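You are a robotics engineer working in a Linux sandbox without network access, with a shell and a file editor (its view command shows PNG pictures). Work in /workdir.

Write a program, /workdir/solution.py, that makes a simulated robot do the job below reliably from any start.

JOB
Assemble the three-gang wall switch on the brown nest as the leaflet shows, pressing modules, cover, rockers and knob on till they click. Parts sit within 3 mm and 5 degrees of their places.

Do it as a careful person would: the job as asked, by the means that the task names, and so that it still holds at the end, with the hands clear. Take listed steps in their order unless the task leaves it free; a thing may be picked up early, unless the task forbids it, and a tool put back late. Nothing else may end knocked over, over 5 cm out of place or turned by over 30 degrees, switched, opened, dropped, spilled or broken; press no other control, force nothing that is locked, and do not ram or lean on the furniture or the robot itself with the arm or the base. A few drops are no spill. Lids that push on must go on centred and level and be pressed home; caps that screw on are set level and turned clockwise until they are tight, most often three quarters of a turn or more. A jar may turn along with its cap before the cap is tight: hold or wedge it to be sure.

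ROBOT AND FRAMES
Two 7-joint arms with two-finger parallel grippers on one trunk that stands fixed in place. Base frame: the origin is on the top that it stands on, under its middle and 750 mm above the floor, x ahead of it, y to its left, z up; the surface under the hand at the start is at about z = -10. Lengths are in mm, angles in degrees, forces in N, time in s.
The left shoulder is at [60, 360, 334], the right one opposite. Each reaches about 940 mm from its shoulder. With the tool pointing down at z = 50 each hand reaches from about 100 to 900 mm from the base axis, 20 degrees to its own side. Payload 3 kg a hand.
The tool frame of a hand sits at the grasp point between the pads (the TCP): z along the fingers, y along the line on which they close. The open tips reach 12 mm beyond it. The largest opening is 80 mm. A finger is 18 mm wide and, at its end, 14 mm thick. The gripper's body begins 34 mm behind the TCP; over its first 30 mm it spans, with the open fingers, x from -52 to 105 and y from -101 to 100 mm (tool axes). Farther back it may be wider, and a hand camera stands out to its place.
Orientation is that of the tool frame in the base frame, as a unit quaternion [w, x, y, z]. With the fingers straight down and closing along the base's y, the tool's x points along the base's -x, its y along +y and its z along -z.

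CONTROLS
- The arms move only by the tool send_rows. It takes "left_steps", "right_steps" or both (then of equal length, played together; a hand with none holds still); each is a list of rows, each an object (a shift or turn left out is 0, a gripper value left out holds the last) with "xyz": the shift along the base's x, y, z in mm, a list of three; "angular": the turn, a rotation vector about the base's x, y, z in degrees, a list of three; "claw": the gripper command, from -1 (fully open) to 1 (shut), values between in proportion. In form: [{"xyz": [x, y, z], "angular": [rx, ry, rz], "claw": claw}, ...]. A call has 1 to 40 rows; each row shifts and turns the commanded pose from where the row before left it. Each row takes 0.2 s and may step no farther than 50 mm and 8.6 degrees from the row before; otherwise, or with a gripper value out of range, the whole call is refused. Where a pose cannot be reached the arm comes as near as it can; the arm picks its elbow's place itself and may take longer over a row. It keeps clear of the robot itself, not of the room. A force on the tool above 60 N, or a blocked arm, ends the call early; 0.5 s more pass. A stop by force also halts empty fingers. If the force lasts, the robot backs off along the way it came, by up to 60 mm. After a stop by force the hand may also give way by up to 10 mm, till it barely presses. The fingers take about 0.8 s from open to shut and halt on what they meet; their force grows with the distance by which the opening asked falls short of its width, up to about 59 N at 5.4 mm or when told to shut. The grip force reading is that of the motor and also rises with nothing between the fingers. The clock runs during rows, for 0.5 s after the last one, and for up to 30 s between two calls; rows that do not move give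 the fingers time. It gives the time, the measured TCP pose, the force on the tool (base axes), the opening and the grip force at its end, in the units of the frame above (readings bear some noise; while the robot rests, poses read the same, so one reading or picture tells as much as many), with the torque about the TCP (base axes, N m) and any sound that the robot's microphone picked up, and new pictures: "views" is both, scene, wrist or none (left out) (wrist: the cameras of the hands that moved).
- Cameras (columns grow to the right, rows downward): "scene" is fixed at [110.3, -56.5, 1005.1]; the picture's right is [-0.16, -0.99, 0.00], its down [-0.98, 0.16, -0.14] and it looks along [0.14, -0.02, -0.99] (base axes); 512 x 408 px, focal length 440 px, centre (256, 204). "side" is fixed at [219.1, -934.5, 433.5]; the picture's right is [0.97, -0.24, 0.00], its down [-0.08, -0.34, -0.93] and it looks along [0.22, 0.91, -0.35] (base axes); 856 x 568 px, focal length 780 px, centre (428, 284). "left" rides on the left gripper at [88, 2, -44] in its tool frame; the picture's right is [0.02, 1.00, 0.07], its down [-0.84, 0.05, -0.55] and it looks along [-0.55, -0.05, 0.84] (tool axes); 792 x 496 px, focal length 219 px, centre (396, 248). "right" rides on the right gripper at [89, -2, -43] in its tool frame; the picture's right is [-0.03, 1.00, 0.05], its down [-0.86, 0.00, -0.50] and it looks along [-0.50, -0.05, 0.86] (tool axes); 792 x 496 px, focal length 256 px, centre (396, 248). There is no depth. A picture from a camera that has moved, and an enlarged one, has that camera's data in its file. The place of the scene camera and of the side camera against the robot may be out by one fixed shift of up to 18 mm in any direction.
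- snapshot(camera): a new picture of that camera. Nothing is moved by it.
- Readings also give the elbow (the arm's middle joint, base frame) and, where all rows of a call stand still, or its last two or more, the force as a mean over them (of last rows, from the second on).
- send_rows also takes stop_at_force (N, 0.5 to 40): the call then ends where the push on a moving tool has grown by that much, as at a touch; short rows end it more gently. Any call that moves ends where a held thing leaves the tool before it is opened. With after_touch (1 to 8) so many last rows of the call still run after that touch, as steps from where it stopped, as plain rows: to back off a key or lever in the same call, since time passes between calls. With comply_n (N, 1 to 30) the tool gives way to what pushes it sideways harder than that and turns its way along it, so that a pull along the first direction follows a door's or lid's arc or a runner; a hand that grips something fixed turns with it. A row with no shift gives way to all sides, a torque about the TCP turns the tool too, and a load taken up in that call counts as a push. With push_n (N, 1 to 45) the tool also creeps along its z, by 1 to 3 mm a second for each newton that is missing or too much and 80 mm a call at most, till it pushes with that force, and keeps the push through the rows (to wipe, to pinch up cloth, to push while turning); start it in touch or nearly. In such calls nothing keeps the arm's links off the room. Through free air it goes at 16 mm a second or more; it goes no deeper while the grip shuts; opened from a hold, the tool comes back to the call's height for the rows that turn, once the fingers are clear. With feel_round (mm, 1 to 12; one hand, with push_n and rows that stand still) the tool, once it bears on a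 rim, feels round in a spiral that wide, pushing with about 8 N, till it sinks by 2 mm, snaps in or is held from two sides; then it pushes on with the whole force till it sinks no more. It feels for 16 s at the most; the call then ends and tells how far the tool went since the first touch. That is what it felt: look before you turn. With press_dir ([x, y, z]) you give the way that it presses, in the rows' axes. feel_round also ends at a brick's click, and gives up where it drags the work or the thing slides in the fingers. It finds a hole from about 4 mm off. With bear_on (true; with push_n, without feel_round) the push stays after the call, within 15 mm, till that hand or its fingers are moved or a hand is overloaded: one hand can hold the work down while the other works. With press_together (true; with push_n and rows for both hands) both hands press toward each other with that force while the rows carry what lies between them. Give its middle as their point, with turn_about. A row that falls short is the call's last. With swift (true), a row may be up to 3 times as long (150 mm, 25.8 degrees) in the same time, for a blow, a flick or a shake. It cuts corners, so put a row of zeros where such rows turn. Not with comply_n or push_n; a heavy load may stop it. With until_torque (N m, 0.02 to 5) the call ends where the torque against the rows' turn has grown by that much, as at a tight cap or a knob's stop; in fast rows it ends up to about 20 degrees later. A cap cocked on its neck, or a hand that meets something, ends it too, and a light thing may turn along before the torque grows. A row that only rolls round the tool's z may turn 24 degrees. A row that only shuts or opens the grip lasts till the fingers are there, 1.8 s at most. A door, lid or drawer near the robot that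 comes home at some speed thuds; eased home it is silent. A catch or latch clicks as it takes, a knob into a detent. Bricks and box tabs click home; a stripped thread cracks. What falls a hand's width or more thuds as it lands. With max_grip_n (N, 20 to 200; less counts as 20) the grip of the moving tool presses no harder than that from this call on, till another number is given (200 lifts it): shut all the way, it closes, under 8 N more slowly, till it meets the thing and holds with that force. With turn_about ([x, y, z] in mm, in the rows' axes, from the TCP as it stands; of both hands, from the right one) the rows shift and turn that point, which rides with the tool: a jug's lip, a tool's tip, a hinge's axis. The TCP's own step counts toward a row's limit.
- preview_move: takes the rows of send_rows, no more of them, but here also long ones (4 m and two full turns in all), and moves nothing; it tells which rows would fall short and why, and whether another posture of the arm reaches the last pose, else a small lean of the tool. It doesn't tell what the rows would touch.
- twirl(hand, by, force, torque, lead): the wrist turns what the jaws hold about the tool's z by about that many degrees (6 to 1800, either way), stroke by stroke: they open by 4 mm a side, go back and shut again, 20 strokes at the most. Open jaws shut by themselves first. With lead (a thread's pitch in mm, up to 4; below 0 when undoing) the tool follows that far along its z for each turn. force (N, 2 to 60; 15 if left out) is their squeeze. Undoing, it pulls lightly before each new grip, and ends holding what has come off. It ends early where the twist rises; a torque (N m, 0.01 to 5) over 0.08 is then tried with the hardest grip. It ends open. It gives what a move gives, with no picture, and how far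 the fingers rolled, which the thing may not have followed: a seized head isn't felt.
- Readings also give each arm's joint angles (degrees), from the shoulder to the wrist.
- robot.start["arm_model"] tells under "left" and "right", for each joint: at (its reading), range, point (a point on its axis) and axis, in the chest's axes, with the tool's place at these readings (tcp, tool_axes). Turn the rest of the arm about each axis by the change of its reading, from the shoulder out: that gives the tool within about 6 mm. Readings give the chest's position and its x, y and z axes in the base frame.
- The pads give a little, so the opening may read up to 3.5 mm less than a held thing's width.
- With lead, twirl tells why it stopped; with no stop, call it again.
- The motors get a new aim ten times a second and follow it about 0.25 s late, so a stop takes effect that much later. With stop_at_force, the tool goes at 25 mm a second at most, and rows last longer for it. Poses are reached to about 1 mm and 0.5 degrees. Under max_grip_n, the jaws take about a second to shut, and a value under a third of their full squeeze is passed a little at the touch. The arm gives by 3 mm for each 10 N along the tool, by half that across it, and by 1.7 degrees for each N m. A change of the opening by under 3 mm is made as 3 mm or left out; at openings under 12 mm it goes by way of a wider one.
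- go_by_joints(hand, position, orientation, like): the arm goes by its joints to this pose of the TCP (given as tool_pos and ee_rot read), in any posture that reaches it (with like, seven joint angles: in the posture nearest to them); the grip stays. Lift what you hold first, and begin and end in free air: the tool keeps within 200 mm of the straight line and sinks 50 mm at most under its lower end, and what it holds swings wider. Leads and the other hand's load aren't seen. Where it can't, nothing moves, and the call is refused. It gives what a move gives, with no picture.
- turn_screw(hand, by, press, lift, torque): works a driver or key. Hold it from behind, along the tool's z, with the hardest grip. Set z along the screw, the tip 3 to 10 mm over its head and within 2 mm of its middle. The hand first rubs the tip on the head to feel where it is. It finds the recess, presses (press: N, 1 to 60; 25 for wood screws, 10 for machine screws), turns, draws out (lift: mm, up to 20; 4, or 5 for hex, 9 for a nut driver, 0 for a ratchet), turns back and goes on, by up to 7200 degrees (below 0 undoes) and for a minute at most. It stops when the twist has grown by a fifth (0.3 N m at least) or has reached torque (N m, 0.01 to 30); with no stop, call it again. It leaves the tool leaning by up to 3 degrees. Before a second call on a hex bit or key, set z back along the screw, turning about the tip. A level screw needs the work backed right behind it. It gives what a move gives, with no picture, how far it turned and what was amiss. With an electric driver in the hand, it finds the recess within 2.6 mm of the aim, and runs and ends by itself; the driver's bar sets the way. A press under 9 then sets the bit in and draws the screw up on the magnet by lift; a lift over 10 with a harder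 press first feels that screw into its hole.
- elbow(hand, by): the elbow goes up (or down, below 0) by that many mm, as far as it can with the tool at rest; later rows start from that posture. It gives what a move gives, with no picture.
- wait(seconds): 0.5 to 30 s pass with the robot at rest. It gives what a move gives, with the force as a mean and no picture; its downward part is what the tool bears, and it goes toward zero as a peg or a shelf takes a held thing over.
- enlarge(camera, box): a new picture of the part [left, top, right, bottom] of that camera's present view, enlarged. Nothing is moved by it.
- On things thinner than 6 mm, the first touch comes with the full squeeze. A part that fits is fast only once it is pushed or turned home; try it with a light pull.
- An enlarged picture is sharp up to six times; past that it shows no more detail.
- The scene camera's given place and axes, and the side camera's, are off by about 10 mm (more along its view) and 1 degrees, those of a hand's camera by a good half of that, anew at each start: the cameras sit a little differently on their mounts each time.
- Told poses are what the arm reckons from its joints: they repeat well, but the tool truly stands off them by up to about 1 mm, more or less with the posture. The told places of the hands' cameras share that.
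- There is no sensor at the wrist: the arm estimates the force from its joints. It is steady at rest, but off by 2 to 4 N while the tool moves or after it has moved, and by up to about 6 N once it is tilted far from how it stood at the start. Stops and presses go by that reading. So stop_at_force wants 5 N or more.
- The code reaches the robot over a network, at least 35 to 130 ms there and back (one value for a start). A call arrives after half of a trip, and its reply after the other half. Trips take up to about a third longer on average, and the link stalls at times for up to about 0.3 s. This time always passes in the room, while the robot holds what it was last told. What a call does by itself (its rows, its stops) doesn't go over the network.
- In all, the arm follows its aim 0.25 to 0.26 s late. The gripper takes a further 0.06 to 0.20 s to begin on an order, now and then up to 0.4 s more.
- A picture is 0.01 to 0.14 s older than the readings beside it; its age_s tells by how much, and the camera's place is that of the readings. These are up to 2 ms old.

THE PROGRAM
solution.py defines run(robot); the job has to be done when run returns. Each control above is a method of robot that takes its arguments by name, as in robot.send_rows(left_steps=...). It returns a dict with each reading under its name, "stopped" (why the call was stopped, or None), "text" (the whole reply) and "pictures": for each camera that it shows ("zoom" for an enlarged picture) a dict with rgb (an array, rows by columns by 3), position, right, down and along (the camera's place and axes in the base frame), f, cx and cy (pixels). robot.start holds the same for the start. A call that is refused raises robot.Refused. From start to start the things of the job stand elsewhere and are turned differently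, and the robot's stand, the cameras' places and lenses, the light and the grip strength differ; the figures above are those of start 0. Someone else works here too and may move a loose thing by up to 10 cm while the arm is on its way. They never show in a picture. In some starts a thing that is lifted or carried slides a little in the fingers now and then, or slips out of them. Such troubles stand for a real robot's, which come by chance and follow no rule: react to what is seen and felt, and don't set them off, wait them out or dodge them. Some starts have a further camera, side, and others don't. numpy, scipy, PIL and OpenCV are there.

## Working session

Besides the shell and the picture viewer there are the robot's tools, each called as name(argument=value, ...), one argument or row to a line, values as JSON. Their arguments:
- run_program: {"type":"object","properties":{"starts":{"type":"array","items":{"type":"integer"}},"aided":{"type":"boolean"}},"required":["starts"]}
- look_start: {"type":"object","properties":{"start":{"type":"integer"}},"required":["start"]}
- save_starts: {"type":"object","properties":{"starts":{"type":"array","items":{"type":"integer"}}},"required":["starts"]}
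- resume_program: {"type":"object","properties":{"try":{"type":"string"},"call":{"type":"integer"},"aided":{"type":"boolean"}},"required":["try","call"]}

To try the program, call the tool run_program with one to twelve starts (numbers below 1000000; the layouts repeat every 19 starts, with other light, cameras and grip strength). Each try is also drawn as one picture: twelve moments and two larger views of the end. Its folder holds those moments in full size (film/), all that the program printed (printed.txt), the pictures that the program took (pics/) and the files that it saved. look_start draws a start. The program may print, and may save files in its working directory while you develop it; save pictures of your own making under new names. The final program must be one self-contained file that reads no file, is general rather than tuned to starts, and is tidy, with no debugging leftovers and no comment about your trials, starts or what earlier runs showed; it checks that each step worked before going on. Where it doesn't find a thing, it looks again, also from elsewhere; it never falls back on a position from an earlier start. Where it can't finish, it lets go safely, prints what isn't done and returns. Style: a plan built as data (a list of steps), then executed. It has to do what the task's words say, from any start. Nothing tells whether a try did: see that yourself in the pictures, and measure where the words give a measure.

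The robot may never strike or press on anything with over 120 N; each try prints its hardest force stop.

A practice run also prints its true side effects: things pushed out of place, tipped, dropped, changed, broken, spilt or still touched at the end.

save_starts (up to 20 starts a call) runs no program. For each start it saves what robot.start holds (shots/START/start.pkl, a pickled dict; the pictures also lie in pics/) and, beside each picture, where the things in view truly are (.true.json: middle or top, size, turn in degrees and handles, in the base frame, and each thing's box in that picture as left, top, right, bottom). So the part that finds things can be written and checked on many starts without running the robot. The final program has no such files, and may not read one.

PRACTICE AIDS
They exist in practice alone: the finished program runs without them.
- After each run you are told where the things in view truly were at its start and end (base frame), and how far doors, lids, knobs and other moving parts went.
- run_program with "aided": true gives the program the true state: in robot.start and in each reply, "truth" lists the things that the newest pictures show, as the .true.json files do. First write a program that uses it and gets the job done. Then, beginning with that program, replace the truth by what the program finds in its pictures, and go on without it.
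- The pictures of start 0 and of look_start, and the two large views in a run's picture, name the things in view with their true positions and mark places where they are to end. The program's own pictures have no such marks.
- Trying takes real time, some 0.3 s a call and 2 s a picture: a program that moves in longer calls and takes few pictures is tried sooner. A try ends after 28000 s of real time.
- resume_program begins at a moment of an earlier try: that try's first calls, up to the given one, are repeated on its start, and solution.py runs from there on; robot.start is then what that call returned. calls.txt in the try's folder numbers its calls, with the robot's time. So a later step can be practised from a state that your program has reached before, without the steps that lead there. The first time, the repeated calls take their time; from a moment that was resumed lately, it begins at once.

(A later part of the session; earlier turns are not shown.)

```bash
cd /workdir && cat src/f_hand.py && cat z_debug.py && cat z_drop.py
```

```text
# ----------------------------------------------------------------------------------------------
# The hands and their cameras
# ----------------------------------------------------------------------------------------------

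TIP, PAD_MIDDLE = 11.94, 3.25
ARM_GIVE = 0.2  # mm for each newton
ROCK = 2.5      # degrees to each side


class Trouble(Exception):
    """Something did not go as planned."""


class Refusal(Trouble):
    """The robot would not carry out a call."""


class Link:
    """The robot's controls, its latest readings and the number of clicks that it has heard."""

    def __init__(self, robot):
        self.robot, self.readings, self.clicks = robot, dict(robot.start), 0

    def call(self, control, **arguments):
        try:
            reply = getattr(self.robot, control)(**arguments)
        except self.robot.Refused as refusal:
            raise Refusal(f"{control} was refused: {refusal}") from refusal
        self.readings.update(reply)
        self.clicks += any(sound in str(reply.get("heard")) for sound in ("snap", "click"))
        return reply


def camera_pose(picture):
    return frame(picture["position"], [picture[axis] for axis in ("right", "down", "along")])


def finger_poses(opening):
    return [turn(z=yaw) @ shift(y=opening / 2) for yaw in (0, 180)]


def finger_points(opening):
    tip = lattice(np.linspace(-8.7, 8.7, 7), np.linspace(0, 14.36, 6), [TIP]).reshape(-1, 3)
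    points = np.vstack([tip, FINGER.points, FINGER.edge_samples[0][::7], KNUCKLE.points])
    return np.vstack([apply(pose, points) for pose in finger_poses(opening)])


def fit_mount(sights, mount):
    """The camera's pose on the tool, near the given one, that fits these pairs of a view and a finger's pose."""
    value, quality = align([(view, FINGER, lambda by, pose=pose: inv(nudge(mount, by)) @ pose)
                            for view, pose in sights], (8, 8, 8, 1.2, 1.2, 1.2, 0), 10)
    return nudge(mount, value), quality


def row(a, b):
    return {"xyz": (b[:3, 3] - a[:3, 3]).tolist(), "angular": turn_between(a, b).tolist()}


def apart(a, b):
    """How far two poses lie apart, a degree counting as a millimetre."""
    return max(norm(a[:3, 3] - b[:3, 3]), norm(turn_between(a, b)))


class Hand:
    def __init__(self, link, side):
        self.link, self.side = link, side
        start = link.readings
        self.chain = Chain(start["arm_model"][side], frame(start["chest position"], start["chest axes"]))
        self.shoulder = self.chain.points[0]
        outward = np.sign(self.shoulder[1])
        self.parking = pointing(self.shoulder + [190, 260 * outward, 46], 45 * outward)
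        postures, _ = self.chain.solve(self.parking[None])
        balls = self.chain.bulk(postures)[1][np.abs(postures[:, 2]).argmin()]
        self.parked_arm = np.vstack([balls, self.shoulder + [58, -39 * outward, 0]])    # with the shoulder joint's end
        self.lens = start["pictures"][side]
        self.told_mount = self.mount = inv(self.pose) @ camera_pose(self.lens)
        self.casts, self.mat = {side: 0.0, "zoom": 0.0}, None
        self.shunned = []   # tool poses that did not work out
        self.trail = []     # the postures from which the arm has swung

    def reading(self, name):
        return np.array(self.link.readings[f"{self.side}_{name}"])

    @property
    def pose(self):
        return frame(self.reading("tool_pos"), Rotation.from_quat(np.roll(self.reading("ee_rot"), -1)).as_matrix().T)

    @property
    def opening(self):
        return float(self.reading("width"))

    def send(self, rows, **options):
        """Plays the rows and tells why they were stopped, if they were."""
        for first in range(0, len(rows), 40):
            reply = self.link.call("send_rows", **{f"{self.side}_steps": rows[first:first + 40]}, **options)
            if reply["stopped"]:
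                return reply["stopped"]
        return None

    def rows(self, poses, pace):
        rows = []
        for a, b in itertools.pairwise([self.pose, *poses]):
            count = int(max(norm(b[:3, 3] - a[:3, 3]) / pace, norm(turn_between(a, b)) / 8.4)) + 1
            rows += [row(a, blend(a, b, 1 / count))] * count
        return rows

    def move(self, *poses, pace=35, within=2.0):
        """Goes through the poses in free air and comes to rest at the last one."""
        stopped = self.send(self.rows(poses, pace) + [{}])
        for _ in range(3):
            if stopped or apart(self.pose, poses[-1]) <= within:
                break
            stopped = self.send(self.rows(poses[-1:], pace))
        if stopped:
            raise Trouble(stopped)
        if apart(self.pose, poses[-1]) > within + 2:
            raise Trouble(f"the {self.side} hand fell short of its aim")

    def line_up(self, pose, points, within):
        """Corrects the hand till these points of the tool frame stand right over where the pose has them."""
        for tolerance in np.linspace(within, 2.2 * within, 12):
            if norm((apply(pose, points) - apply(self.pose, points))[:, :2]).max() < tolerance:
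                return
            self.send([row(self.pose, blend(self.pose, shift(z=self.pose[2, 3] - pose[2, 3]) @ pose, 0.8))])

    def feel_toward(self, poses, pace, force):
        """Goes through the poses till the push has grown by that force; tells whether it touched."""
        return self.send(self.rows(poses, pace), stop_at_force=force) is not None

    def push_down(self, force, floor, drag=0.0, rocks=False):
        """Goes down slowly, yielding sideways, till something clicks or the push or the height is reached.

        It then eases off, so that the arm does not spring down when the fingers open.
        drag: a level shift to make as soon as the tool bears on something.
        rocks: whether to rock a stiff part, which then gives way to a lighter push and lands more softly.
        """
        clicks, at_rest, push, stopped = self.link.clicks, self.reading("ft_force"), np.zeros(3), None
        rocking = [{"angular": (ROCK * way * self.pose[:3, 1]).tolist()} for way in (1, 0, -1, -1, 0, 1)] * 4
        for _ in range(50):
            if stopped or self.link.clicks > clicks or push[2] > force or self.pose[2, 3] < floor + 0.5:
                break
            aside, stiff = 0.06 * push[:2] * (push[2] > 8), rocks and push[2] > 13
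            if push[2] > 4:
                aside, drag = aside + drag, 0.0
            down = min(self.pose[2, 3] - floor, 0.8 if stiff else 1.6)
            stopped = self.send([{"xyz": (np.append(aside, -down) / 4).tolist()}] * 4 + (rocking if stiff else []))
            push = self.reading("ft_force") - at_rest
        if push[2] > 10:
            self.rise(ARM_GIVE * (push[2] - 4))

    def rise(self, height):
        self.send(self.rows([shift(z=height) @ self.pose], 20))

    def swing(self, postures, stride):
        """Goes straight up to the first posture and by its joints through the others. Tells whether it could."""
        first, last = self.chain.state(postures[[0, -1]])[0]
        if apart(self.pose, first) > 10:
            self.move(first, pace=20, within=np.inf)
        if apart(self.pose, first) < 15:
            for start, goal in itertools.pairwise(postures):
                if not self.hop(start, goal, stride):
                    break
        return apart(self.pose, last) < 15

    def hop(self, start, goal, stride):
        """Goes from one posture to another and tells whether it could.

        A hop that is far or is refused is made by halves, and at last by rows.
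        """
        span, middle, tool = np.abs(goal - start).max(), (start + goal) / 2, self.chain.tool_at(goal)
        if span < 70 and apart(self.pose, tool) < stride:
            here = self.reading("joint angles")
            quaternion = np.roll(Rotation.from_matrix(tool[:3, :3]).as_quat(), 1)
            with suppress(Refusal):
                reply = self.link.call("go_by_joints", hand=self.side, position=tool[:3, 3].tolist(),
                                       orientation=quaternion.tolist(), like=goal.tolist())
                self.trail.append(here)
                if reply["stopped"]:
                    raise Trouble(reply["stopped"])
                return True
        if span > 12:
            return self.hop(start, middle, stride) and self.hop(middle, goal, stride)
        self.move(tool, pace=15, within=np.inf)
        return apart(self.pose, tool) < 15

    def can_reach(self, pose):
        preview = self.link.call("preview_move", **{f"{self.side}_steps": self.rows([pose], 30)})
        return "every row is in reach" in preview["text"]

    def set_opening(self, opening):
        if abs(opening - self.opening) > 1:
            self.send([{"claw": float(np.clip(1 - opening / 40, -1, 1))}, {}], max_grip_n=30)

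    def holds(self):
        """Whether something stays between the shut fingers."""
        self.send([{}] * 5)
        return self.opening > 3

    def screens(self):
        fingers = [(shape, self.pose @ pose) for pose in finger_poses(self.opening) for shape in (FINGER, KNUCKLE)]
        return [*fingers, (PALM, self.pose)]

    def view(self, picture, tool, cast=0.0):
        return View(picture["rgb"], tool @ self.mount, picture["f"], (picture["cx"] - 0.5, picture["cy"] - 0.5),
                    self.screens(), cast, self.mat)

    def look(self, points=None, margin=0.0):
        """A new view from the hand's camera, enlarged to these points and a margin if they are given."""
        if points is None:
            name, reply = self.side, self.link.call("snapshot", camera=self.side)
        else:
            whole = self.view(self.lens, self.pose)
            pixels = whole.project(np.vstack([points + margin * way for way in (*np.eye(3), *-np.eye(3))]))
            pixels = np.clip(pixels, 0, whole.size)
            half = whole.size / 2 * np.clip((np.ptp(pixels, axis=0) / whole.size).max(), 1 / 6, 1)
            centre = np.clip((pixels.min(0) + pixels.max(0)) / 2, half, whole.size - half)
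            corners = np.concatenate([centre - half, centre + half]).round().astype(int).tolist()
            name, reply = "zoom", self.link.call("enlarge", camera=self.side, box=corners)
        picture = reply["pictures"][name]
        return self.view(picture, camera_pose(picture) @ inv(self.told_mount), self.casts[name])

    def calibrate(self):
        """Finds how the camera truly sits, and its colour cast, from the fingers seen against the mat."""
        sights = []
        for opening, groups in ((80, (slice(0, 1), slice(1, 2))), (30, (slice(0, 2),))):
            self.set_opening(opening)
            fingers = finger_poses(self.opening)
            for group in groups:
                view = self.look(np.vstack([apply(self.pose @ pose, FINGER.points) for pose in fingers[group]]), 14)
                view.pose, view.screens = np.eye(4), []
                sights += [(view, pose) for pose in fingers]
        guesses = [shift(*offset) @ self.told_mount for offset in itertools.product((-10, 0, 10), repeat=3)]
        mount, quality = max((fit_mount(sights, guess) for guess in guesses), key=lambda fit: fit[1])
        if quality < 0.4:
            return False
        self.mount = mount
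        whole, part = self.look(), sights[-1][0]
        part.pose = whole.pose
        pixels = lattice(*(np.arange(0.0, length, 3) for length in whole.size)).reshape(-1, 2)
        white = np.any([render(whole, FINGER, self.pose @ pose, pixels) > 0 for pose in fingers], 0)
        whole.cast = np.median(whole.tones(pixels[white]), 0)
        tones = whole.tones(pixels)
        mat = np.median(tones[(tones[:, 0] < -0.15) & (tones[:, 0] + tones[:, 1] < -0.25)], 0)
        whole.cast[2] += mat[2]
        same_pixels = whole.project(part.pose[:3, 3] + part.rays(pixels))
        self.casts = {self.side: whole.cast, "zoom": np.median(part.tones(pixels) - whole.tones(same_pixels), 0)}
        self.mat = mat[:2]
        return True




# ---- debug tail (not part of the final program)
import pickle as _pk, time as _tm, builtins as _bi, traceback as _tb
np.set_printoptions(precision=1,suppress=True,linewidth=200)
import tempfile as _tf;_PICS=_tf.TemporaryFile(dir='.')
_T0=_tm.time();_F=open('debug.txt','w');_V=[];_FITS=[];_J=[];_SUM=[];_PF=[0]
import resource as _rs
def _peak(): return _rs.getrusage(_rs.RUSAGE_SELF).ru_maxrss//1024
def _log(*a): _bi.print('%4.0f'%(_tm.time()-_T0),'%dM'%_peak(),*a,file=_F,flush=True)
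def print(*a): _log('PRINT',*a);_SUM.append('!'+(lambda t:'SLIP' if 'left the tool' in t else t[:150] if t.startswith('Stopped') else t.split(': ',1)[-1].replace('; trying again','')[:70])(' '.join(map(str,a))))
def _wrap(owner,name,after):
    f=owner[name] if isinstance(owner,dict) else getattr(owner,name)
    def g(*a,**k):
        r=f(*a,**k)
        try: after(r,*a,**k)
        except Exception as e: _log('LOGERR',name,repr(e))
        return r
    owner.__setitem__(name,g) if isinstance(owner,dict) else setattr(owner,name,g)
def _p(T): return 'None' if T is None else '%s yaw%.1f tilt%.1f'%(T[:3,3],heading(T[:3,1])-90,np.degrees(np.arccos(np.clip(rigid(T)[2,2],-1,1))))
def _tp(T): return '%s yaw%.0f tilt%.0f'%(T[:3,3],heading(T[:3,1])-90,np.degrees(np.arcsin(np.clip(T[2,0],-1,1))))
def _look(v,h,*a,**k): v.id=len(_V);_pk.dump(cv2.imencode('.png',v.rgb)[1],_PICS);_V.append(dict(pose=v.pose,focal=v.focal,centre=v.centre,cast=v.cast,mat=v.mat,tool=h.pose,width=h.opening,side=h.side))
_wrap(Hand,'look',_look)
def _name(shape):
    for t in([*_J[0].bench.things.values(),_J[0].bench.stand,_J[0].bench.leaflet] if _J else []):
        if t.shape is shape: return t.name
    return ([k for k,v in globals().items() if v is shape and k[0]!='_']+['stand'])[0]
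def _align(r,sights,spread,reach):
    v,sh,f=sights[-1];n=_name(sh)
    _FITS.append(dict(view=v.id,name=n,pose=f(r[0]),start=f(0*r[0]),q=r[1],screens=[(_name(s),p) for s,p in v.screens],spread=spread,reach=reach))
    if _tb.extract_stack(limit=4)[0].name!='judge': _log('   fit#%d v%d'%(len(_FITS)-1,v.id),n,'q%.2f'%r[1],r[0])
_wrap(globals(),'align',_align)
def _judge(r,s,v,t,poses,*a):
    k=[i for i in range(len(_FITS)-len(poses),len(_FITS)) if np.allclose(_FITS[i]['pose'],r[1])] if len(poses) else []
    _log('  judge',_tb.extract_stack(limit=3)[0].name,t.name,'v%d'%v.id,'%.2f'%r[0],*(['fit#%d q%.2f'%(k[0],_FITS[k[0]]['q']),_p(r[1]),'d',(r[1]-_FITS[k[0]]['start'])[:3,3]] if k else []))
_wrap(Scout,'judge',_judge)
def _call(r,s,c,**k):
    if c=='preview_move' and 'every row is in reach' not in r['text']: _log('  preview',r['text'][:260])
    if c in('send_rows','go_by_joints','elbow','wait'):
        h='left' if 'left_steps' in k or k.get('hand')=='left' else 'right';rows=k.get(h+'_steps',[]);o={a:b for a,b in k.items() if a not in(h+'_steps','max_grip_n','hand','position','orientation','like')}
        _log('   ',c[:4],h[0],len(rows),o or '','t%.0f'%r['clock'],r[h+'_tool_pos'],'F',r[h+'_ft_force'],'w',r[h+'_width'],('q %s'%np.round(r[h+'_joint angles']).astype(int)) if len(rows)>8 or not rows else '',r.get('heard') or '',('STOP '+r['stopped'][:120]) if r['stopped'] else '')
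        if r.get('heard'): _SUM.append(str(r['heard'])+'%.0f'%max(_PF[-4:]))
        _PF.append(r[h+'_ft_force'][2])
_wrap(Link,'call',_call)
_lc=Link.call
def _lc2(s,c,**k):
    try: return _lc(s,c,**k)
    except Trouble as e: _log('  REFUSED',str(e)[:400]);raise
Link.call=_lc2
_wrap(Arms,'go',lambda r,a,h,p,*x:r or (_log('NOGO',h.side,_tp(p)),_SUM.append('nogo')))
_wrap(Hand,'swing',lambda r,h,w,*a:r or (_log('NOSWING',h.side,*w.round().astype(int)),_SUM.append('noswing')))
_wrap(Job,'__init__',lambda r,j,*a:_J.append(j))
_wrap(Job,'feel_table',lambda r,j:_log('TABLE',j.bench.table))
_wrap(Job,'find_things',lambda r,j:(_log('SIZE',j.bench.size),_SUM.append('table %.1f size %.3f'%(j.bench.table,j.bench.size)),[_log('FOUND',t.name,_p(t.pose)) for t in j.bench.things.values()]))
_wrap(globals(),'read_order',lambda r,*a:(_log('ORDER',r),_SUM.append(''.join(n[0] for n in r or '?'))))
def _nm(r,s,part,seat,*a):
    m=r
    if m: _log('MOVE',part.name,m.hand.side,'seat' if m.to_seat else 'DETOUR','cost %.1f'%m.cost,'w%.0f'%m.grip.width,'take',_tp(m.take),'put',_tp(m.goal@m.grip.hold))
_wrap(Planner,'next_move',_nm)
_wrap(Job,'pick',lambda r,j,p,m:_SUM.append(p.name[:4]+':'+m.hand.side[0].upper()+('' if m.to_seat else '~')))
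_wrap(Hand,'push_down',lambda r,h,f,*a:h.link.clicks or f<30 or _SUM.append('NOCLICK'))
_wrap(Job,'carry_out',lambda r,j,s:_log('DONE',s.part))
_run=run
def run(robot):
    try: _run(robot)
    except Exception as e: _log(_tb.format_exc());_SUM.insert(0,'CRASH %r in %s'%(e,_tb.extract_tb(e.__traceback__)[-1].name))
    finally:
        b=_J[0].bench;_SUM.append('%dMB'%_peak());_PICS.seek(0)
        for v in _V: v['jpg']=_pk.load(_PICS)
        _pk.dump(dict(views=_V,fits=_FITS,ground=b.ground.astype(np.float16),table=b.table,size=b.size,nest=b.nest.pose,leaflet=b.leaflet.pose,stand=b.stand.pose),open('log.pkl','wb'))
        _bi.print(' '.join(k+('x%d'%n if n>1 else '') for k,n in((k,len(list(g))) for k,g in itertools.groupby(_SUM)))[:900],'| %.0f s'%(_tm.time()-_T0))
_wrap(Scout,'confirm',lambda r,s,t,sc,p:_log('CONFIRM',t.name,'%.2f'%sc,_p(p),'->',_p(r)))


# ---- practice harness: lets each part fall once near its seat, to rehearse the recovery
_DROPPED=set();_carry=Job.carry;_RNG=[]
def _carry2(j,goal):
    _carry(j,goal);part=j.load.part;h=j.arms.active
    if not _RNG: _RNG.append(np.random.default_rng(int(abs(j.bench.table)*1000)+_SEED))
    g=_RNG[0]
    if part.name in _DROPPED or part.name not in _WHICH or norm(goal[:2,3]-j.bench.nest.middle[:2])>40: return
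    _DROPPED.add(part.name);d=turn(z=g.uniform(0,360))[:3,0]*g.uniform(5,75)+[0,0,g.uniform(5,30)]
    with suppress(Trouble): h.move(shift(*d)@h.pose)
    _log('DROP',part.name,d);_SUM.append('DROP')
    with suppress(Trouble): h.set_opening(h.opening+8);h.rise(25);h.set_opening(0)
    raise Trouble('dropped')
Job.carry=_carry2
_WHICH=('dimmer module','heater module','light module','cover frame','red rocker','white rocker','knob','grid frame');_SEED=0
```

```bash
cd /workdir && grep -n "blocked" runs/112_start33/debug.txt | cut -c1-400; grep -n "left the tool" runs/112_start741006/debug.txt | cut -c1-300; cat ll.py
```

```text
1011:1361 338M     send r 9 {'stop_at_force': 7} t1396 [175.5, -413.9, 31.8] F [4.1, -0.7, -0.5] w 26.0 q [ 28  35 -48 160  42  69 -26]  STOP stopped in row 1 (right hand): the arm was blocked (forearm on something outside); the commanded pose is now the measure
1012:1362 338M     send r 2  t1397 [175.6, -413.6, 31.6] F [5.3, -1.5, 0.4] w 26.0   STOP stopped in row 2 (right hand): the arm was blocked (forearm on something outside); the commanded pose is now the measure
1013:1362 338M PRINT knob: stopped in row 2 (right hand): the arm was blocked (forearm on something outside); the commanded pose is now the measured one; trying again
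203: 176 357M     send r 1  t175 [275.8, 3.1, 44.2] F [-0.7, 2.0, 1.5] w 15.2   STOP stopped in row 1 (right hand): the held thing left the tool; the commanded pose is now the measured one
import sys,re
d,a,b=sys.argv[1],int(sys.argv[2]),int(sys.argv[3])
for l in open(f'runs/{d}/debug.txt').read().splitlines()[a-1:b]:
    l=re.sub(r'^ *\d+ \d+M +','',l);l=re.sub(r'q \[.*?\]','',l) if len(sys.argv)<5 else l
    print(re.sub(r' +',' ',l)[:170])
```

```bash
cd /workdir && python3 ll.py 112_start33 975 1035 q; ls runs/112_start33 runs/112_start33/film; cat runs/112_start33/printed.txt | head -20
```

```text
fit#423 v114 white rocker q0.71 [-0.3 0.3 1.1 0.1 -0.2 -0.8 0. ]
fit#424 v114 white rocker q0.58 [-0.3 -0. -1.3 3.7 -0.6 -0.6 0. ]
fit#425 v114 white rocker q0.58 [-0.9 1.5 -3.3 6. -0.5 0.2 0. ]
fit#426 v114 red rocker q0.70 [-0.7 0. -0.2 0. 0. -0.5 0. ]
go_b l 0 t1338 [294.7, -274.4, 82.9] F [0.4, 2.1, -0.1] w 13.7 q [ 53 43 19 96 -18 44 -16] 
send l 2 t1339 [296.1, -275.4, 82.9] F [0.2, 3.0, 0.0] w 13.7 
send l 4 {'stop_at_force': 6} t1341 [296.5, -274.9, 71.0] F [0.8, 0.5, 1.2] w 13.7 
send l 4 t1342 [296.7, -274.4, 69.4] F [0.9, 0.4, 1.2] w 13.7 
send l 4 t1344 [296.5, -274.3, 66.8] F [0.0, 0.8, 1.3] w 13.7 
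send l 4 t1345 [296.6, -274.4, 66.0] F [0.2, 0.3, 1.0] w 13.7 
send l 4 t1346 [296.6, -274.1, 64.8] F [0.3, 0.3, 0.6] w 13.7 
send l 4 t1348 [296.7, -274.2, 63.1] F [0.6, 1.0, 3.1] w 13.7 
send l 4 t1349 [296.8, -274.3, 62.2] F [1.0, 1.6, 5.0] w 13.7 snap 
LOGERR push_down TypeError("<lambda>() got an unexpected keyword argument 'rocks'")
send l 3 t1350 [296.6, -274.2, 104.3] F [-0.3, 1.2, 0.1] w 13.7 
fit#427 v115 white rocker q0.72 [ 0.2 0.3 0.1 0. 0. -0.3 0. ]
fit#428 v115 white rocker q0.73 [ 0.3 0.4 0.2 0.3 -0.3 -0.2 0. ]
fit#429 v115 white rocker q0.54 [ 0.2 -0.3 -2.2 7.6 -0.8 -0.1 0. ]
fit#430 v115 white rocker q0.73 [ 0.1 0.1 -1. 0.3 -0.3 0.2 0. ]
fit#431 v115 red rocker q0.77 [-0. 0.1 0. 0. 0. 0.1 0. ]
DONE white rocker
send l 2 t1377 [296.2, -273.8, 121.9] F [1.0, 0.6, -0.4] w 13.7 
go_b l 0 t1378 [395.9, -177.8, 197.9] F [1.3, 1.3, 1.2] w 13.7 q [ 41 26 20 105 -17 54 -8] 
go_b l 0 t1380 [461.9, -57.5, 263.4] F [-0.1, 0.0, 0.9] w 13.7 q [ 29 12 21 113 -17 60 1] 
go_b l 0 t1382 [477.0, 199.6, 356.5] F [0.8, 2.1, 2.2] w 13.7 q [ 7 -14 21 129 -18 74 19] 
go_b l 0 t1384 [422.9, 474.5, 375.9] F [1.1, 0.0, 0.0] w 13.7 q [-25 -29 12 140 -8 74 4] 
go_b l 0 t1385 [250.0, 619.0, 379.9] F [1.0, 0.5, 0.2] w 13.7 q [-56 -44 2 150 1 73 -10] 
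send l 2 t1386 [250.4, 620.4, 379.8] F [0.8, 1.5, 1.6] w 13.7 
go_b r 0 t1388 [271.6, -530.5, 189.3] F [-0.6, -2.1, 1.2] w 51.8 q [-36 -16 -8 157 7 68 -6] 
go_b r 0 t1390 [174.4, -415.6, 69.3] F [3.8, -0.7, 2.3] w 51.8 q [-18 11 -16 165 12 63 -2] 
send r 2 t1391 [174.7, -416.2, 69.3] F [2.9, -0.2, 0.8] w 51.8 
MOVE knob right seat cost 21.3 w20 take [ 161.4 -402.2 19.5] yaw-45 tilt58 put [ 291. -292.3 68.2] yaw-243 tilt58
send r 2 t1393 [174.7, -416.2, 69.1] F [3.0, -0.2, 0.9] w 26.0 
judge <genexpr> knob v116 0.92 fit#432 q0.95 [ 159.8 -398.6 -1.3] yaw11.8 tilt0.0 d [ 2.1 -0.1 0.1]
judge <genexpr> knob v116 0.92 fit#434 q0.95 [ 159.7 -398.6 -1.2] yaw11.7 tilt0.4 d [0. 0. 0.]
send r 3 t1394 [176.3, -415.2, 30.1] F [2.6, -1.2, 0.6] w 26.0 
send r 9 {'stop_at_force': 7} t1396 [175.5, -413.9, 31.8] F [4.1, -0.7, -0.5] w 26.0 q [ 28 35 -48 160 42 69 -26] STOP stopped in row 1 (right hand): the arm was blocked 
send r 2 t1397 [175.6, -413.6, 31.6] F [5.3, -1.5, 0.4] w 26.0 STOP stopped in row 2 (right hand): the arm was blocked (forearm on something outside); the commanded pose 
PRINT knob: stopped in row 2 (right hand): the arm was blocked (forearm on something outside); the commanded pose is now the measured one; trying again
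send r 2 t1398 [175.6, -413.6, 31.6] F [5.9, -1.1, 0.2] w 29.1 
send r 2 t1400 [175.6, -414.0, 51.3] F [2.2, -0.6, 1.8] w 29.1 
send r 3 t1430 [175.0, -413.5, 87.4] F [3.8, -1.0, 1.1] w 29.1 
go_b r 0 t1432 [274.0, -491.6, 160.3] F [1.5, -1.8, -0.9] w 29.1 q [ -2 2 -49 151 26 82 -17] 
go_b r 0 t1434 [241.7, -643.8, 321.0] F [-0.2, -0.8, -0.3] w 29.1 q [-43 -16 -31 138 25 93 -18] 
go_b r 0 t1436 [257.3, -533.9, 165.8] F [2.7, 0.0, 1.5] w 29.1 q [-34 -2 -21 151 20 78 -10] 
go_b r 0 t1437 [173.8, -417.2, 68.1] F [3.7, -1.8, -0.9] w 29.1 q [-21 11 -16 165 15 63 -2] 
send r 2 t1438 [176.0, -417.6, 70.6] F [2.9, -3.1, 0.8] w 29.1 
MOVE knob right seat cost 26.8 w20 take [ 163. -402.6 19.5] yaw-51 tilt58 put [ 291.5 -292.1 68.1] yaw-249 tilt58
send r 2 t1439 [175.9, -417.6, 70.6] F [2.8, -3.1, 0.7] w 26.0 
judge <genexpr> knob v117 0.91 fit#435 q0.95 [ 159.8 -398.8 -1.1] yaw11.7 tilt0.1 d [-0. -0.2 0.2]
judge <genexpr> knob v117 0.92 fit#437 q0.95 [ 159.8 -398.8 -1. ] yaw12.1 tilt0.2 d [ 0. 0. -0.]
send r 3 t1441 [174.0, -417.5, 29.9] F [2.6, -1.3, 2.4] w 26.0 
send r 1 t1442 [175.0, -417.2, 30.1] F [3.5, -2.7, 1.0] w 26.0 
send r 9 {'stop_at_force': 7} t1444 [163.9, -403.1, 20.0] F [3.8, -1.4, 1.8] w 26.0 q [-22 23 -12 164 23 54 -8] 
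send r 2 t1445 [163.8, -403.4, 20.0] F [3.1, -0.8, 2.4] w 19.0 
send r 4 t1447 [175.4, -418.4, 31.6] F [3.9, -1.1, 1.0] w 19.0 
send r 7 t1449 [175.9, -419.2, 141.2] F [3.3, -2.6, 0.0] w 18.8 
go_b r 0 t1451 [211.1, -426.8, 122.7] F [3.5, -0.6, -0.1] w 18.8 q [ -1 -3 3 167 -26 71 -2] 
go_b r 0 t1452 [262.1, -384.2, 115.9] F [2.0, 0.4, -0.7] w 18.8 q [ 10 -1 14 167 -42 68 -7] 
go_b r 0 t1454 [282.5, -343.0, 112.2] F [1.9, 1.7, -2.5] w 18.8 q [ 16 0 20 167 -50 66 -9] 
REFUSED go_by_joints was refused: it found no way there; nothing moved
runs/112_start33:
calls.txt
debug.txt
film
film.png
log.pkl
pics
printed.txt
solution.py

runs/112_start33/film:
00_0s.png
01_52s.png
02_99s.png
03_143s.png
04_223s.png
05_320s.png
06_494s.png
07_707s.png
08_884s.png
09_1036s.png
10_1276s.png
11_1496s.png
ldh wkr table -1.4 size 0.966 grid:L dimm:R~ thud-1 !SLIP dimm:R~ !SLIP dimm:L snap19 nogo heat:L~x2 heat:L snap22 ligh:L~x2 ligh:L snap25 cove:L snap12 red :R~ red :L snap11 whit:R~ whit:L snap3 !stopped in row 2 (right hand): the arm was blocked (forearm on somethi knob:R snap12 338MB | 1467 s
```

```bash
cd /workdir && cat src/e_chain.py src/g_bench.py
```

```text
# ----------------------------------------------------------------------------------------------
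# The arms' joints
# ----------------------------------------------------------------------------------------------

ARM_RADIUS = 58
ARM_BERTH = 86  # how far one arm keeps from the other one's middle line


def dot(a, b):
    return (a * b).sum(-1, keepdims=True)


def angle_about(axis, a, b):
    return np.arctan2(dot(axis, np.cross(a, b)), dot(a, b))


class Chain:
    """The kinematics of one arm. All methods work on many postures (rows of seven angles) at once."""

    def __init__(self, model, chest):
        self.at = np.array(model["at"])
        self.low, self.high = np.array(model["range"]).T
        self.points, self.axes = apply(chest, model["point"]), np.array(model["axis"]) @ chest[:3, :3].T
        self.axes /= norm(self.axes)[:, None]
        self.tool = chest @ frame(model["tcp"], model["tool_axes"])
        self.skews = np.cross(np.eye(3), self.axes[:, None])

    def state(self, postures):
        """The tool's pose, and a point on each joint's axis with that axis."""
        angles = np.radians(postures - self.at)[..., None, None]
        links = np.zeros((len(postures), 7, 4, 4)) + np.eye(4)
        links[..., :3, :3] += np.sin(angles) * self.skews + (1 - np.cos(angles)) * (self.skews @ self.skews)
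        links[..., :3, 3] = self.points - (links[..., :3, :3] @ self.points[..., None])[..., 0]
        for joint in range(1, 7):
            links[:, joint] = links[:, joint - 1] @ links[:, joint]
        points, axes = ((links[..., :3, :3] @ each[..., None])[..., 0] for each in (self.points, self.axes))
        return links[:, 6] @ self.tool, points + links[..., :3, 3], axes

    def tool_at(self, posture):
        return self.state(posture[None])[0][0]

    def bulk(self, postures):
        """The tool's pose, the middles of balls that fill the arm from elbow to wrist, and the elbow's axis."""
        tools, points, axes = self.state(postures)
        elbow, wrist = points[:, 3], points[:, 4]
        balls = [*np.linspace(elbow, wrist, 6), *(elbow + side * axes[:, 3] for side in (-55, 55)),
                 *(wrist + side * axes[:, 5] for side in (-60, 60))]
        return tools, np.stack(balls, 1), axes[:, 3]

    def margins(self, postures):
        """How far each joint stays from its limits."""
        return np.minimum(postures - self.low, self.high - postures)

    def follow(self, posture, goal):
        """The postures, nearest first, that put the tool at a nearby goal and are not far from the given one."""
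        found, moved = list(self.solve(goal[None])[0]), posture
        for _ in range(12):
            (tool,), (points,), (axes,) = self.state(moved[None])
            error = np.concatenate([goal[:3, 3] - tool[:3, 3], 200 * np.radians(turn_between(tool, goal))])
            if norm(error) < 0.5:
                found.append(moved)
                break
            rates = np.hstack([np.cross(axes, tool[:3, 3] - points), 200 * axes])
            used = rates * np.clip(self.margins(moved) / 6, 0.02, 1)[:, None]
            change = used @ np.linalg.solve(rates.T @ used + 16 * np.eye(6), error)
            moved = np.clip(moved + np.degrees(change), self.low, self.high)
        return sorted((each for each in found if norm(each - posture) < 70), key=lambda each: norm(each - posture))

    def solve(self, goals):
        """Postures, one for each step of the last joint and each bend of the wrist, that put the tool at the goals.

        Returns them with the indices of their goals.
        """
        (tool,), (points,), (axes,) = self.state(np.array([[0, 0, 0, 90, 0, 90, 0]]))
        senses = np.sign(axes.sum(1)) * [1, 1, 1, 1, 1, 1, -1]
        upper, fore, last = np.diff([*points[1::2], tool[:3, 3]], axis=0) @ [1j, 0, 1]
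        choices = lattice(np.radians(np.arange(self.low[6] + 3, self.high[6], 5)), [-1, 1]).reshape(-1, 2)
        roll, branch = senses[6] * choices[:, :1], choices[:, 1:]
        x, y, z, tcp = (goals[:, None, :3, column] for column in range(4))
        outward = np.sin(roll) * y - np.cos(roll) * x
        reach = tcp - last.imag * outward + last.real * z - points[1]
        with np.errstate(invalid="ignore"):
            fold = np.arccos((dot(reach, reach) - abs(upper) ** 2 - abs(fore) ** 2) / (2 * abs(upper * fore)))
            elbow = fold + np.angle(1j * upper / fore)
            ahead = (upper * np.exp(-1j * elbow) - 1j * fore).real
            seen = dot(reach, outward) - 1j * dot(reach, z)
            bend = np.angle(seen * np.exp(1j * branch * np.arccos(ahead / abs(seen))))
        forearm = np.cos(bend) * outward - np.sin(bend) * z
        hinge = np.cross(reach, forearm)
        hinge /= norm(hinge)[..., None]
        arm = np.cos(elbow) * forearm - np.sin(elbow) * np.cross(hinge, forearm)
        _, left, up = np.eye(3)
        pivot = np.cross(up, arm) * np.sign(dot(hinge, np.cross(up, arm)))
        pivot /= norm(pivot)[..., None] + 1e-12
        postures = senses * np.degrees(np.concatenate(np.broadcast_arrays(
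            angle_about(up, left, pivot), angle_about(pivot, up, arm), angle_about(arm, pivot, hinge), elbow,
            angle_about(forearm, hinge, np.cross(outward, z)), bend + np.pi / 2, roll), -1))
        possible = self.margins(postures).min(-1) > 2
        return postures[possible], np.nonzero(possible)[0]


# ----------------------------------------------------------------------------------------------
# What is known of the bench
# ----------------------------------------------------------------------------------------------

CELL, COARSE, VOXEL = 2, 4, 8
LOW = 30    # the relief has tall things only up to this height
UNSEEN = 24     # how high a part reaches that has come to lie somewhere unnoticed
HANDY = (360, 0)    # where both hands work at ease
MAP_CORNER = np.array([-240, -1040])
MAP_PLACES = MAP_CORNER + CELL * lattice(np.arange(600) + 0.5, np.arange(1040) + 0.5)
COARSE_PLACES = MAP_PLACES[COARSE // 2::COARSE, COARSE // 2::COARSE]


def map_cells(points):
    cells = ((points[..., :2] - MAP_CORNER) / CELL).astype(int)
    return tuple(cells[..., axis].clip(0, MAP_PLACES.shape[axis] - 1) for axis in (0, 1))


def raise_map(heights, shape, pose):
    window = tuple(slice(cells.min(), cells.max() + 1) for cells in map_cells(apply(pose, shape.points)))
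    tops = shape.heights(pose, MAP_PLACES[window].reshape(-1, 2))
    heights[window] = np.maximum(heights[window], tops.reshape(heights[window].shape))


class Relief:
    """How high things reach over each spot of the bench."""

    def __init__(self, heights):
        self.maps = {0: heights}

    def headroom(self, points, margin):
        """How far the lowest of each set of points stays over all that stands within a margin of it."""
        if margin not in self.maps:
            self.maps[margin] = cv2.dilate(self.maps[0], disc(margin / CELL))
        return (points[..., 2] - self.maps[margin][map_cells(points)]).min(-1)


class Bench:
    def __init__(self, hands):
        self.things = make_things()
        self.nest = self.things["nest"]
        self.stand = Thing("stand", stand_shape())
        self.leaflet = Thing("leaflet", leaflet_shape())
        self.table, self.size = -10.0, 0.98
        self.robot_parts = [(POST, np.eye(4))] + [(ARM_BASE, shift(*hand.shoulder[:2])) for hand in hands]
        self.plates = [(ARM_PLATE, shift(*hand.shoulder[:2])) for hand in hands]
        self.keep_off = [((0, 0), 0, 500, 40)]  # upright capsules: place, low end, high end and radius
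        self.keep_off += [(hand.shoulder[:2], low, hand.shoulder[2], radius)
                          for hand in hands for low, radius in ((0, 90), (hand.shoulder[2], 120))]
        self.bare = np.zeros(COARSE_PLACES.shape[:2], bool)     # where the mat or a small thing has been seen
        self.ground = self.distances = None
        self.map_ground()

    def fixtures(self):
        return self.robot_parts + ([] if self.leaflet.pose is None else [(EASEL, self.leaflet.pose)])

    def small_things(self, but=None):
        return [(thing.shape, thing.pose) for thing in (*self.things.values(), self.stand)
                if thing.pose is not None and thing is not but]

    def facing_front(self, pose):
        return max(pose, pose @ turn(z=180), key=lambda each: each[:3, 1] @ self.leaflet.pose[:3, 1])

    def note_bare_mat(self, view):
        pixels = view.project(np.insert(COARSE_PLACES, 2, self.table, -1))
        bare = (likeness(view, pixels)["mat"] > 0.6) & unexplained(view, pixels)
        self.bare |= ndimage.binary_opening(bare, np.ones((3, 3)))

    def map_ground(self):
        """Maps what stays put. Whatever hides the mat and is not known counts as a stack of boxes."""
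        ground = np.full(MAP_PLACES.shape[:2], self.table, np.float32)
        for shape, pose in self.fixtures():
            raise_map(ground, shape, pose)
        self.ground = ground
        heights = self.relief().maps[0]
        self.bare |= ndimage.binary_dilation((heights > ground + 1)[::COARSE, ::COARSE])
        for shape, pose in self.plates:
            raise_map(heights, shape, shift(z=20) @ pose)
        known = heights[::COARSE, ::COARSE] > self.table + 1
        clutter = ndimage.binary_opening(~self.bare & ~ndimage.binary_dilation(known, disc(3)), disc(2))
        clutter = ndimage.binary_dilation(clutter, disc(2)) & ~self.bare & ~known
        ground[clutter.repeat(COARSE, 0).repeat(COARSE, 1)] = self.table + 135
        self.ground = np.minimum(ground, np.float32(self.table + LOW))
        self.map_distances(ground[COARSE // 2::COARSE, COARSE // 2::COARSE])

    def map_distances(self, tops):
        """Maps how far each voxel lies from the robot's own body and from things of these heights."""
        levels = VOXEL * np.arange(0.5, 80, dtype=np.float32)
        airs = [(tops < max(level, self.table + 1)).astype(np.uint8) for level in levels]
        beside = VOXEL * np.minimum([cv2.distanceTransform(air, cv2.DIST_L2, 0) for air in airs], len(tops))
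        radii = [norm(COARSE_PLACES - place) for place, *_ in self.keep_off]
        self.distances = np.zeros((*tops.shape, len(levels)), np.float32)
        for index, level in enumerate(levels):
            gaps = [np.hypot(aside, level - level.clip(low, high)) - radius
                    for aside, (_, low, high, radius) in zip(radii, self.keep_off)]
            gaps.append(np.sqrt((beside ** 2 + (levels[:, None, None] - level) ** 2).min(0)) - VOXEL / 2)
            self.distances[..., index] = np.min(gaps, 0)

    def room(self, points, radius=0):
        """How far each set of balls stays from all tall things and, if they have a radius, over all low ones."""
        voxels = np.moveaxis((points - [*MAP_CORNER, 0]) / VOXEL - 0.5, -1, 0)
        gaps = ndimage.map_coordinates(self.distances, voxels, order=1, mode="nearest")
        return (np.minimum(gaps, points[..., 2] - self.table - 20) if radius else gaps).min(-1) - radius

    def relief(self, but=None, floor=0):
        heights = np.maximum(self.ground, np.float32(self.table + floor))
        for shape, pose in self.small_things(but):
            raise_map(heights, shape, pose)
        return Relief(heights)

    def relief_of(self, shape, pose):
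        heights = np.full_like(self.ground, self.table)
        raise_map(heights, shape, pose)
        return Relief(heights)

    def free_spots(self, part, count):
        """Some places on the bare mat, between the part and the nest, where it can be set down."""
        rise = self.relief(part).maps[0][::COARSE, ::COARSE] - self.table
        room = VOXEL * ndimage.distance_transform_edt(rise < 1)
        cost = (0.15 * norm(COARSE_PLACES - part.last_place[:2]) + 0.2 * norm(COARSE_PLACES - self.nest.middle[:2])
                + 0.2 * norm(COARSE_PLACES - HANDY) + 1.5 * np.maximum(220 - self.distances[..., 15], 0))
        cost[room < part.shape.radius + 32] = np.inf
        spots = []
        while len(spots) < count and np.isfinite(cost.min()):
            spots.append(COARSE_PLACES[np.unravel_index(cost.argmin(), cost.shape)])
            cost[norm(COARSE_PLACES - spots[-1]) < 130] = np.inf
        return spots
```

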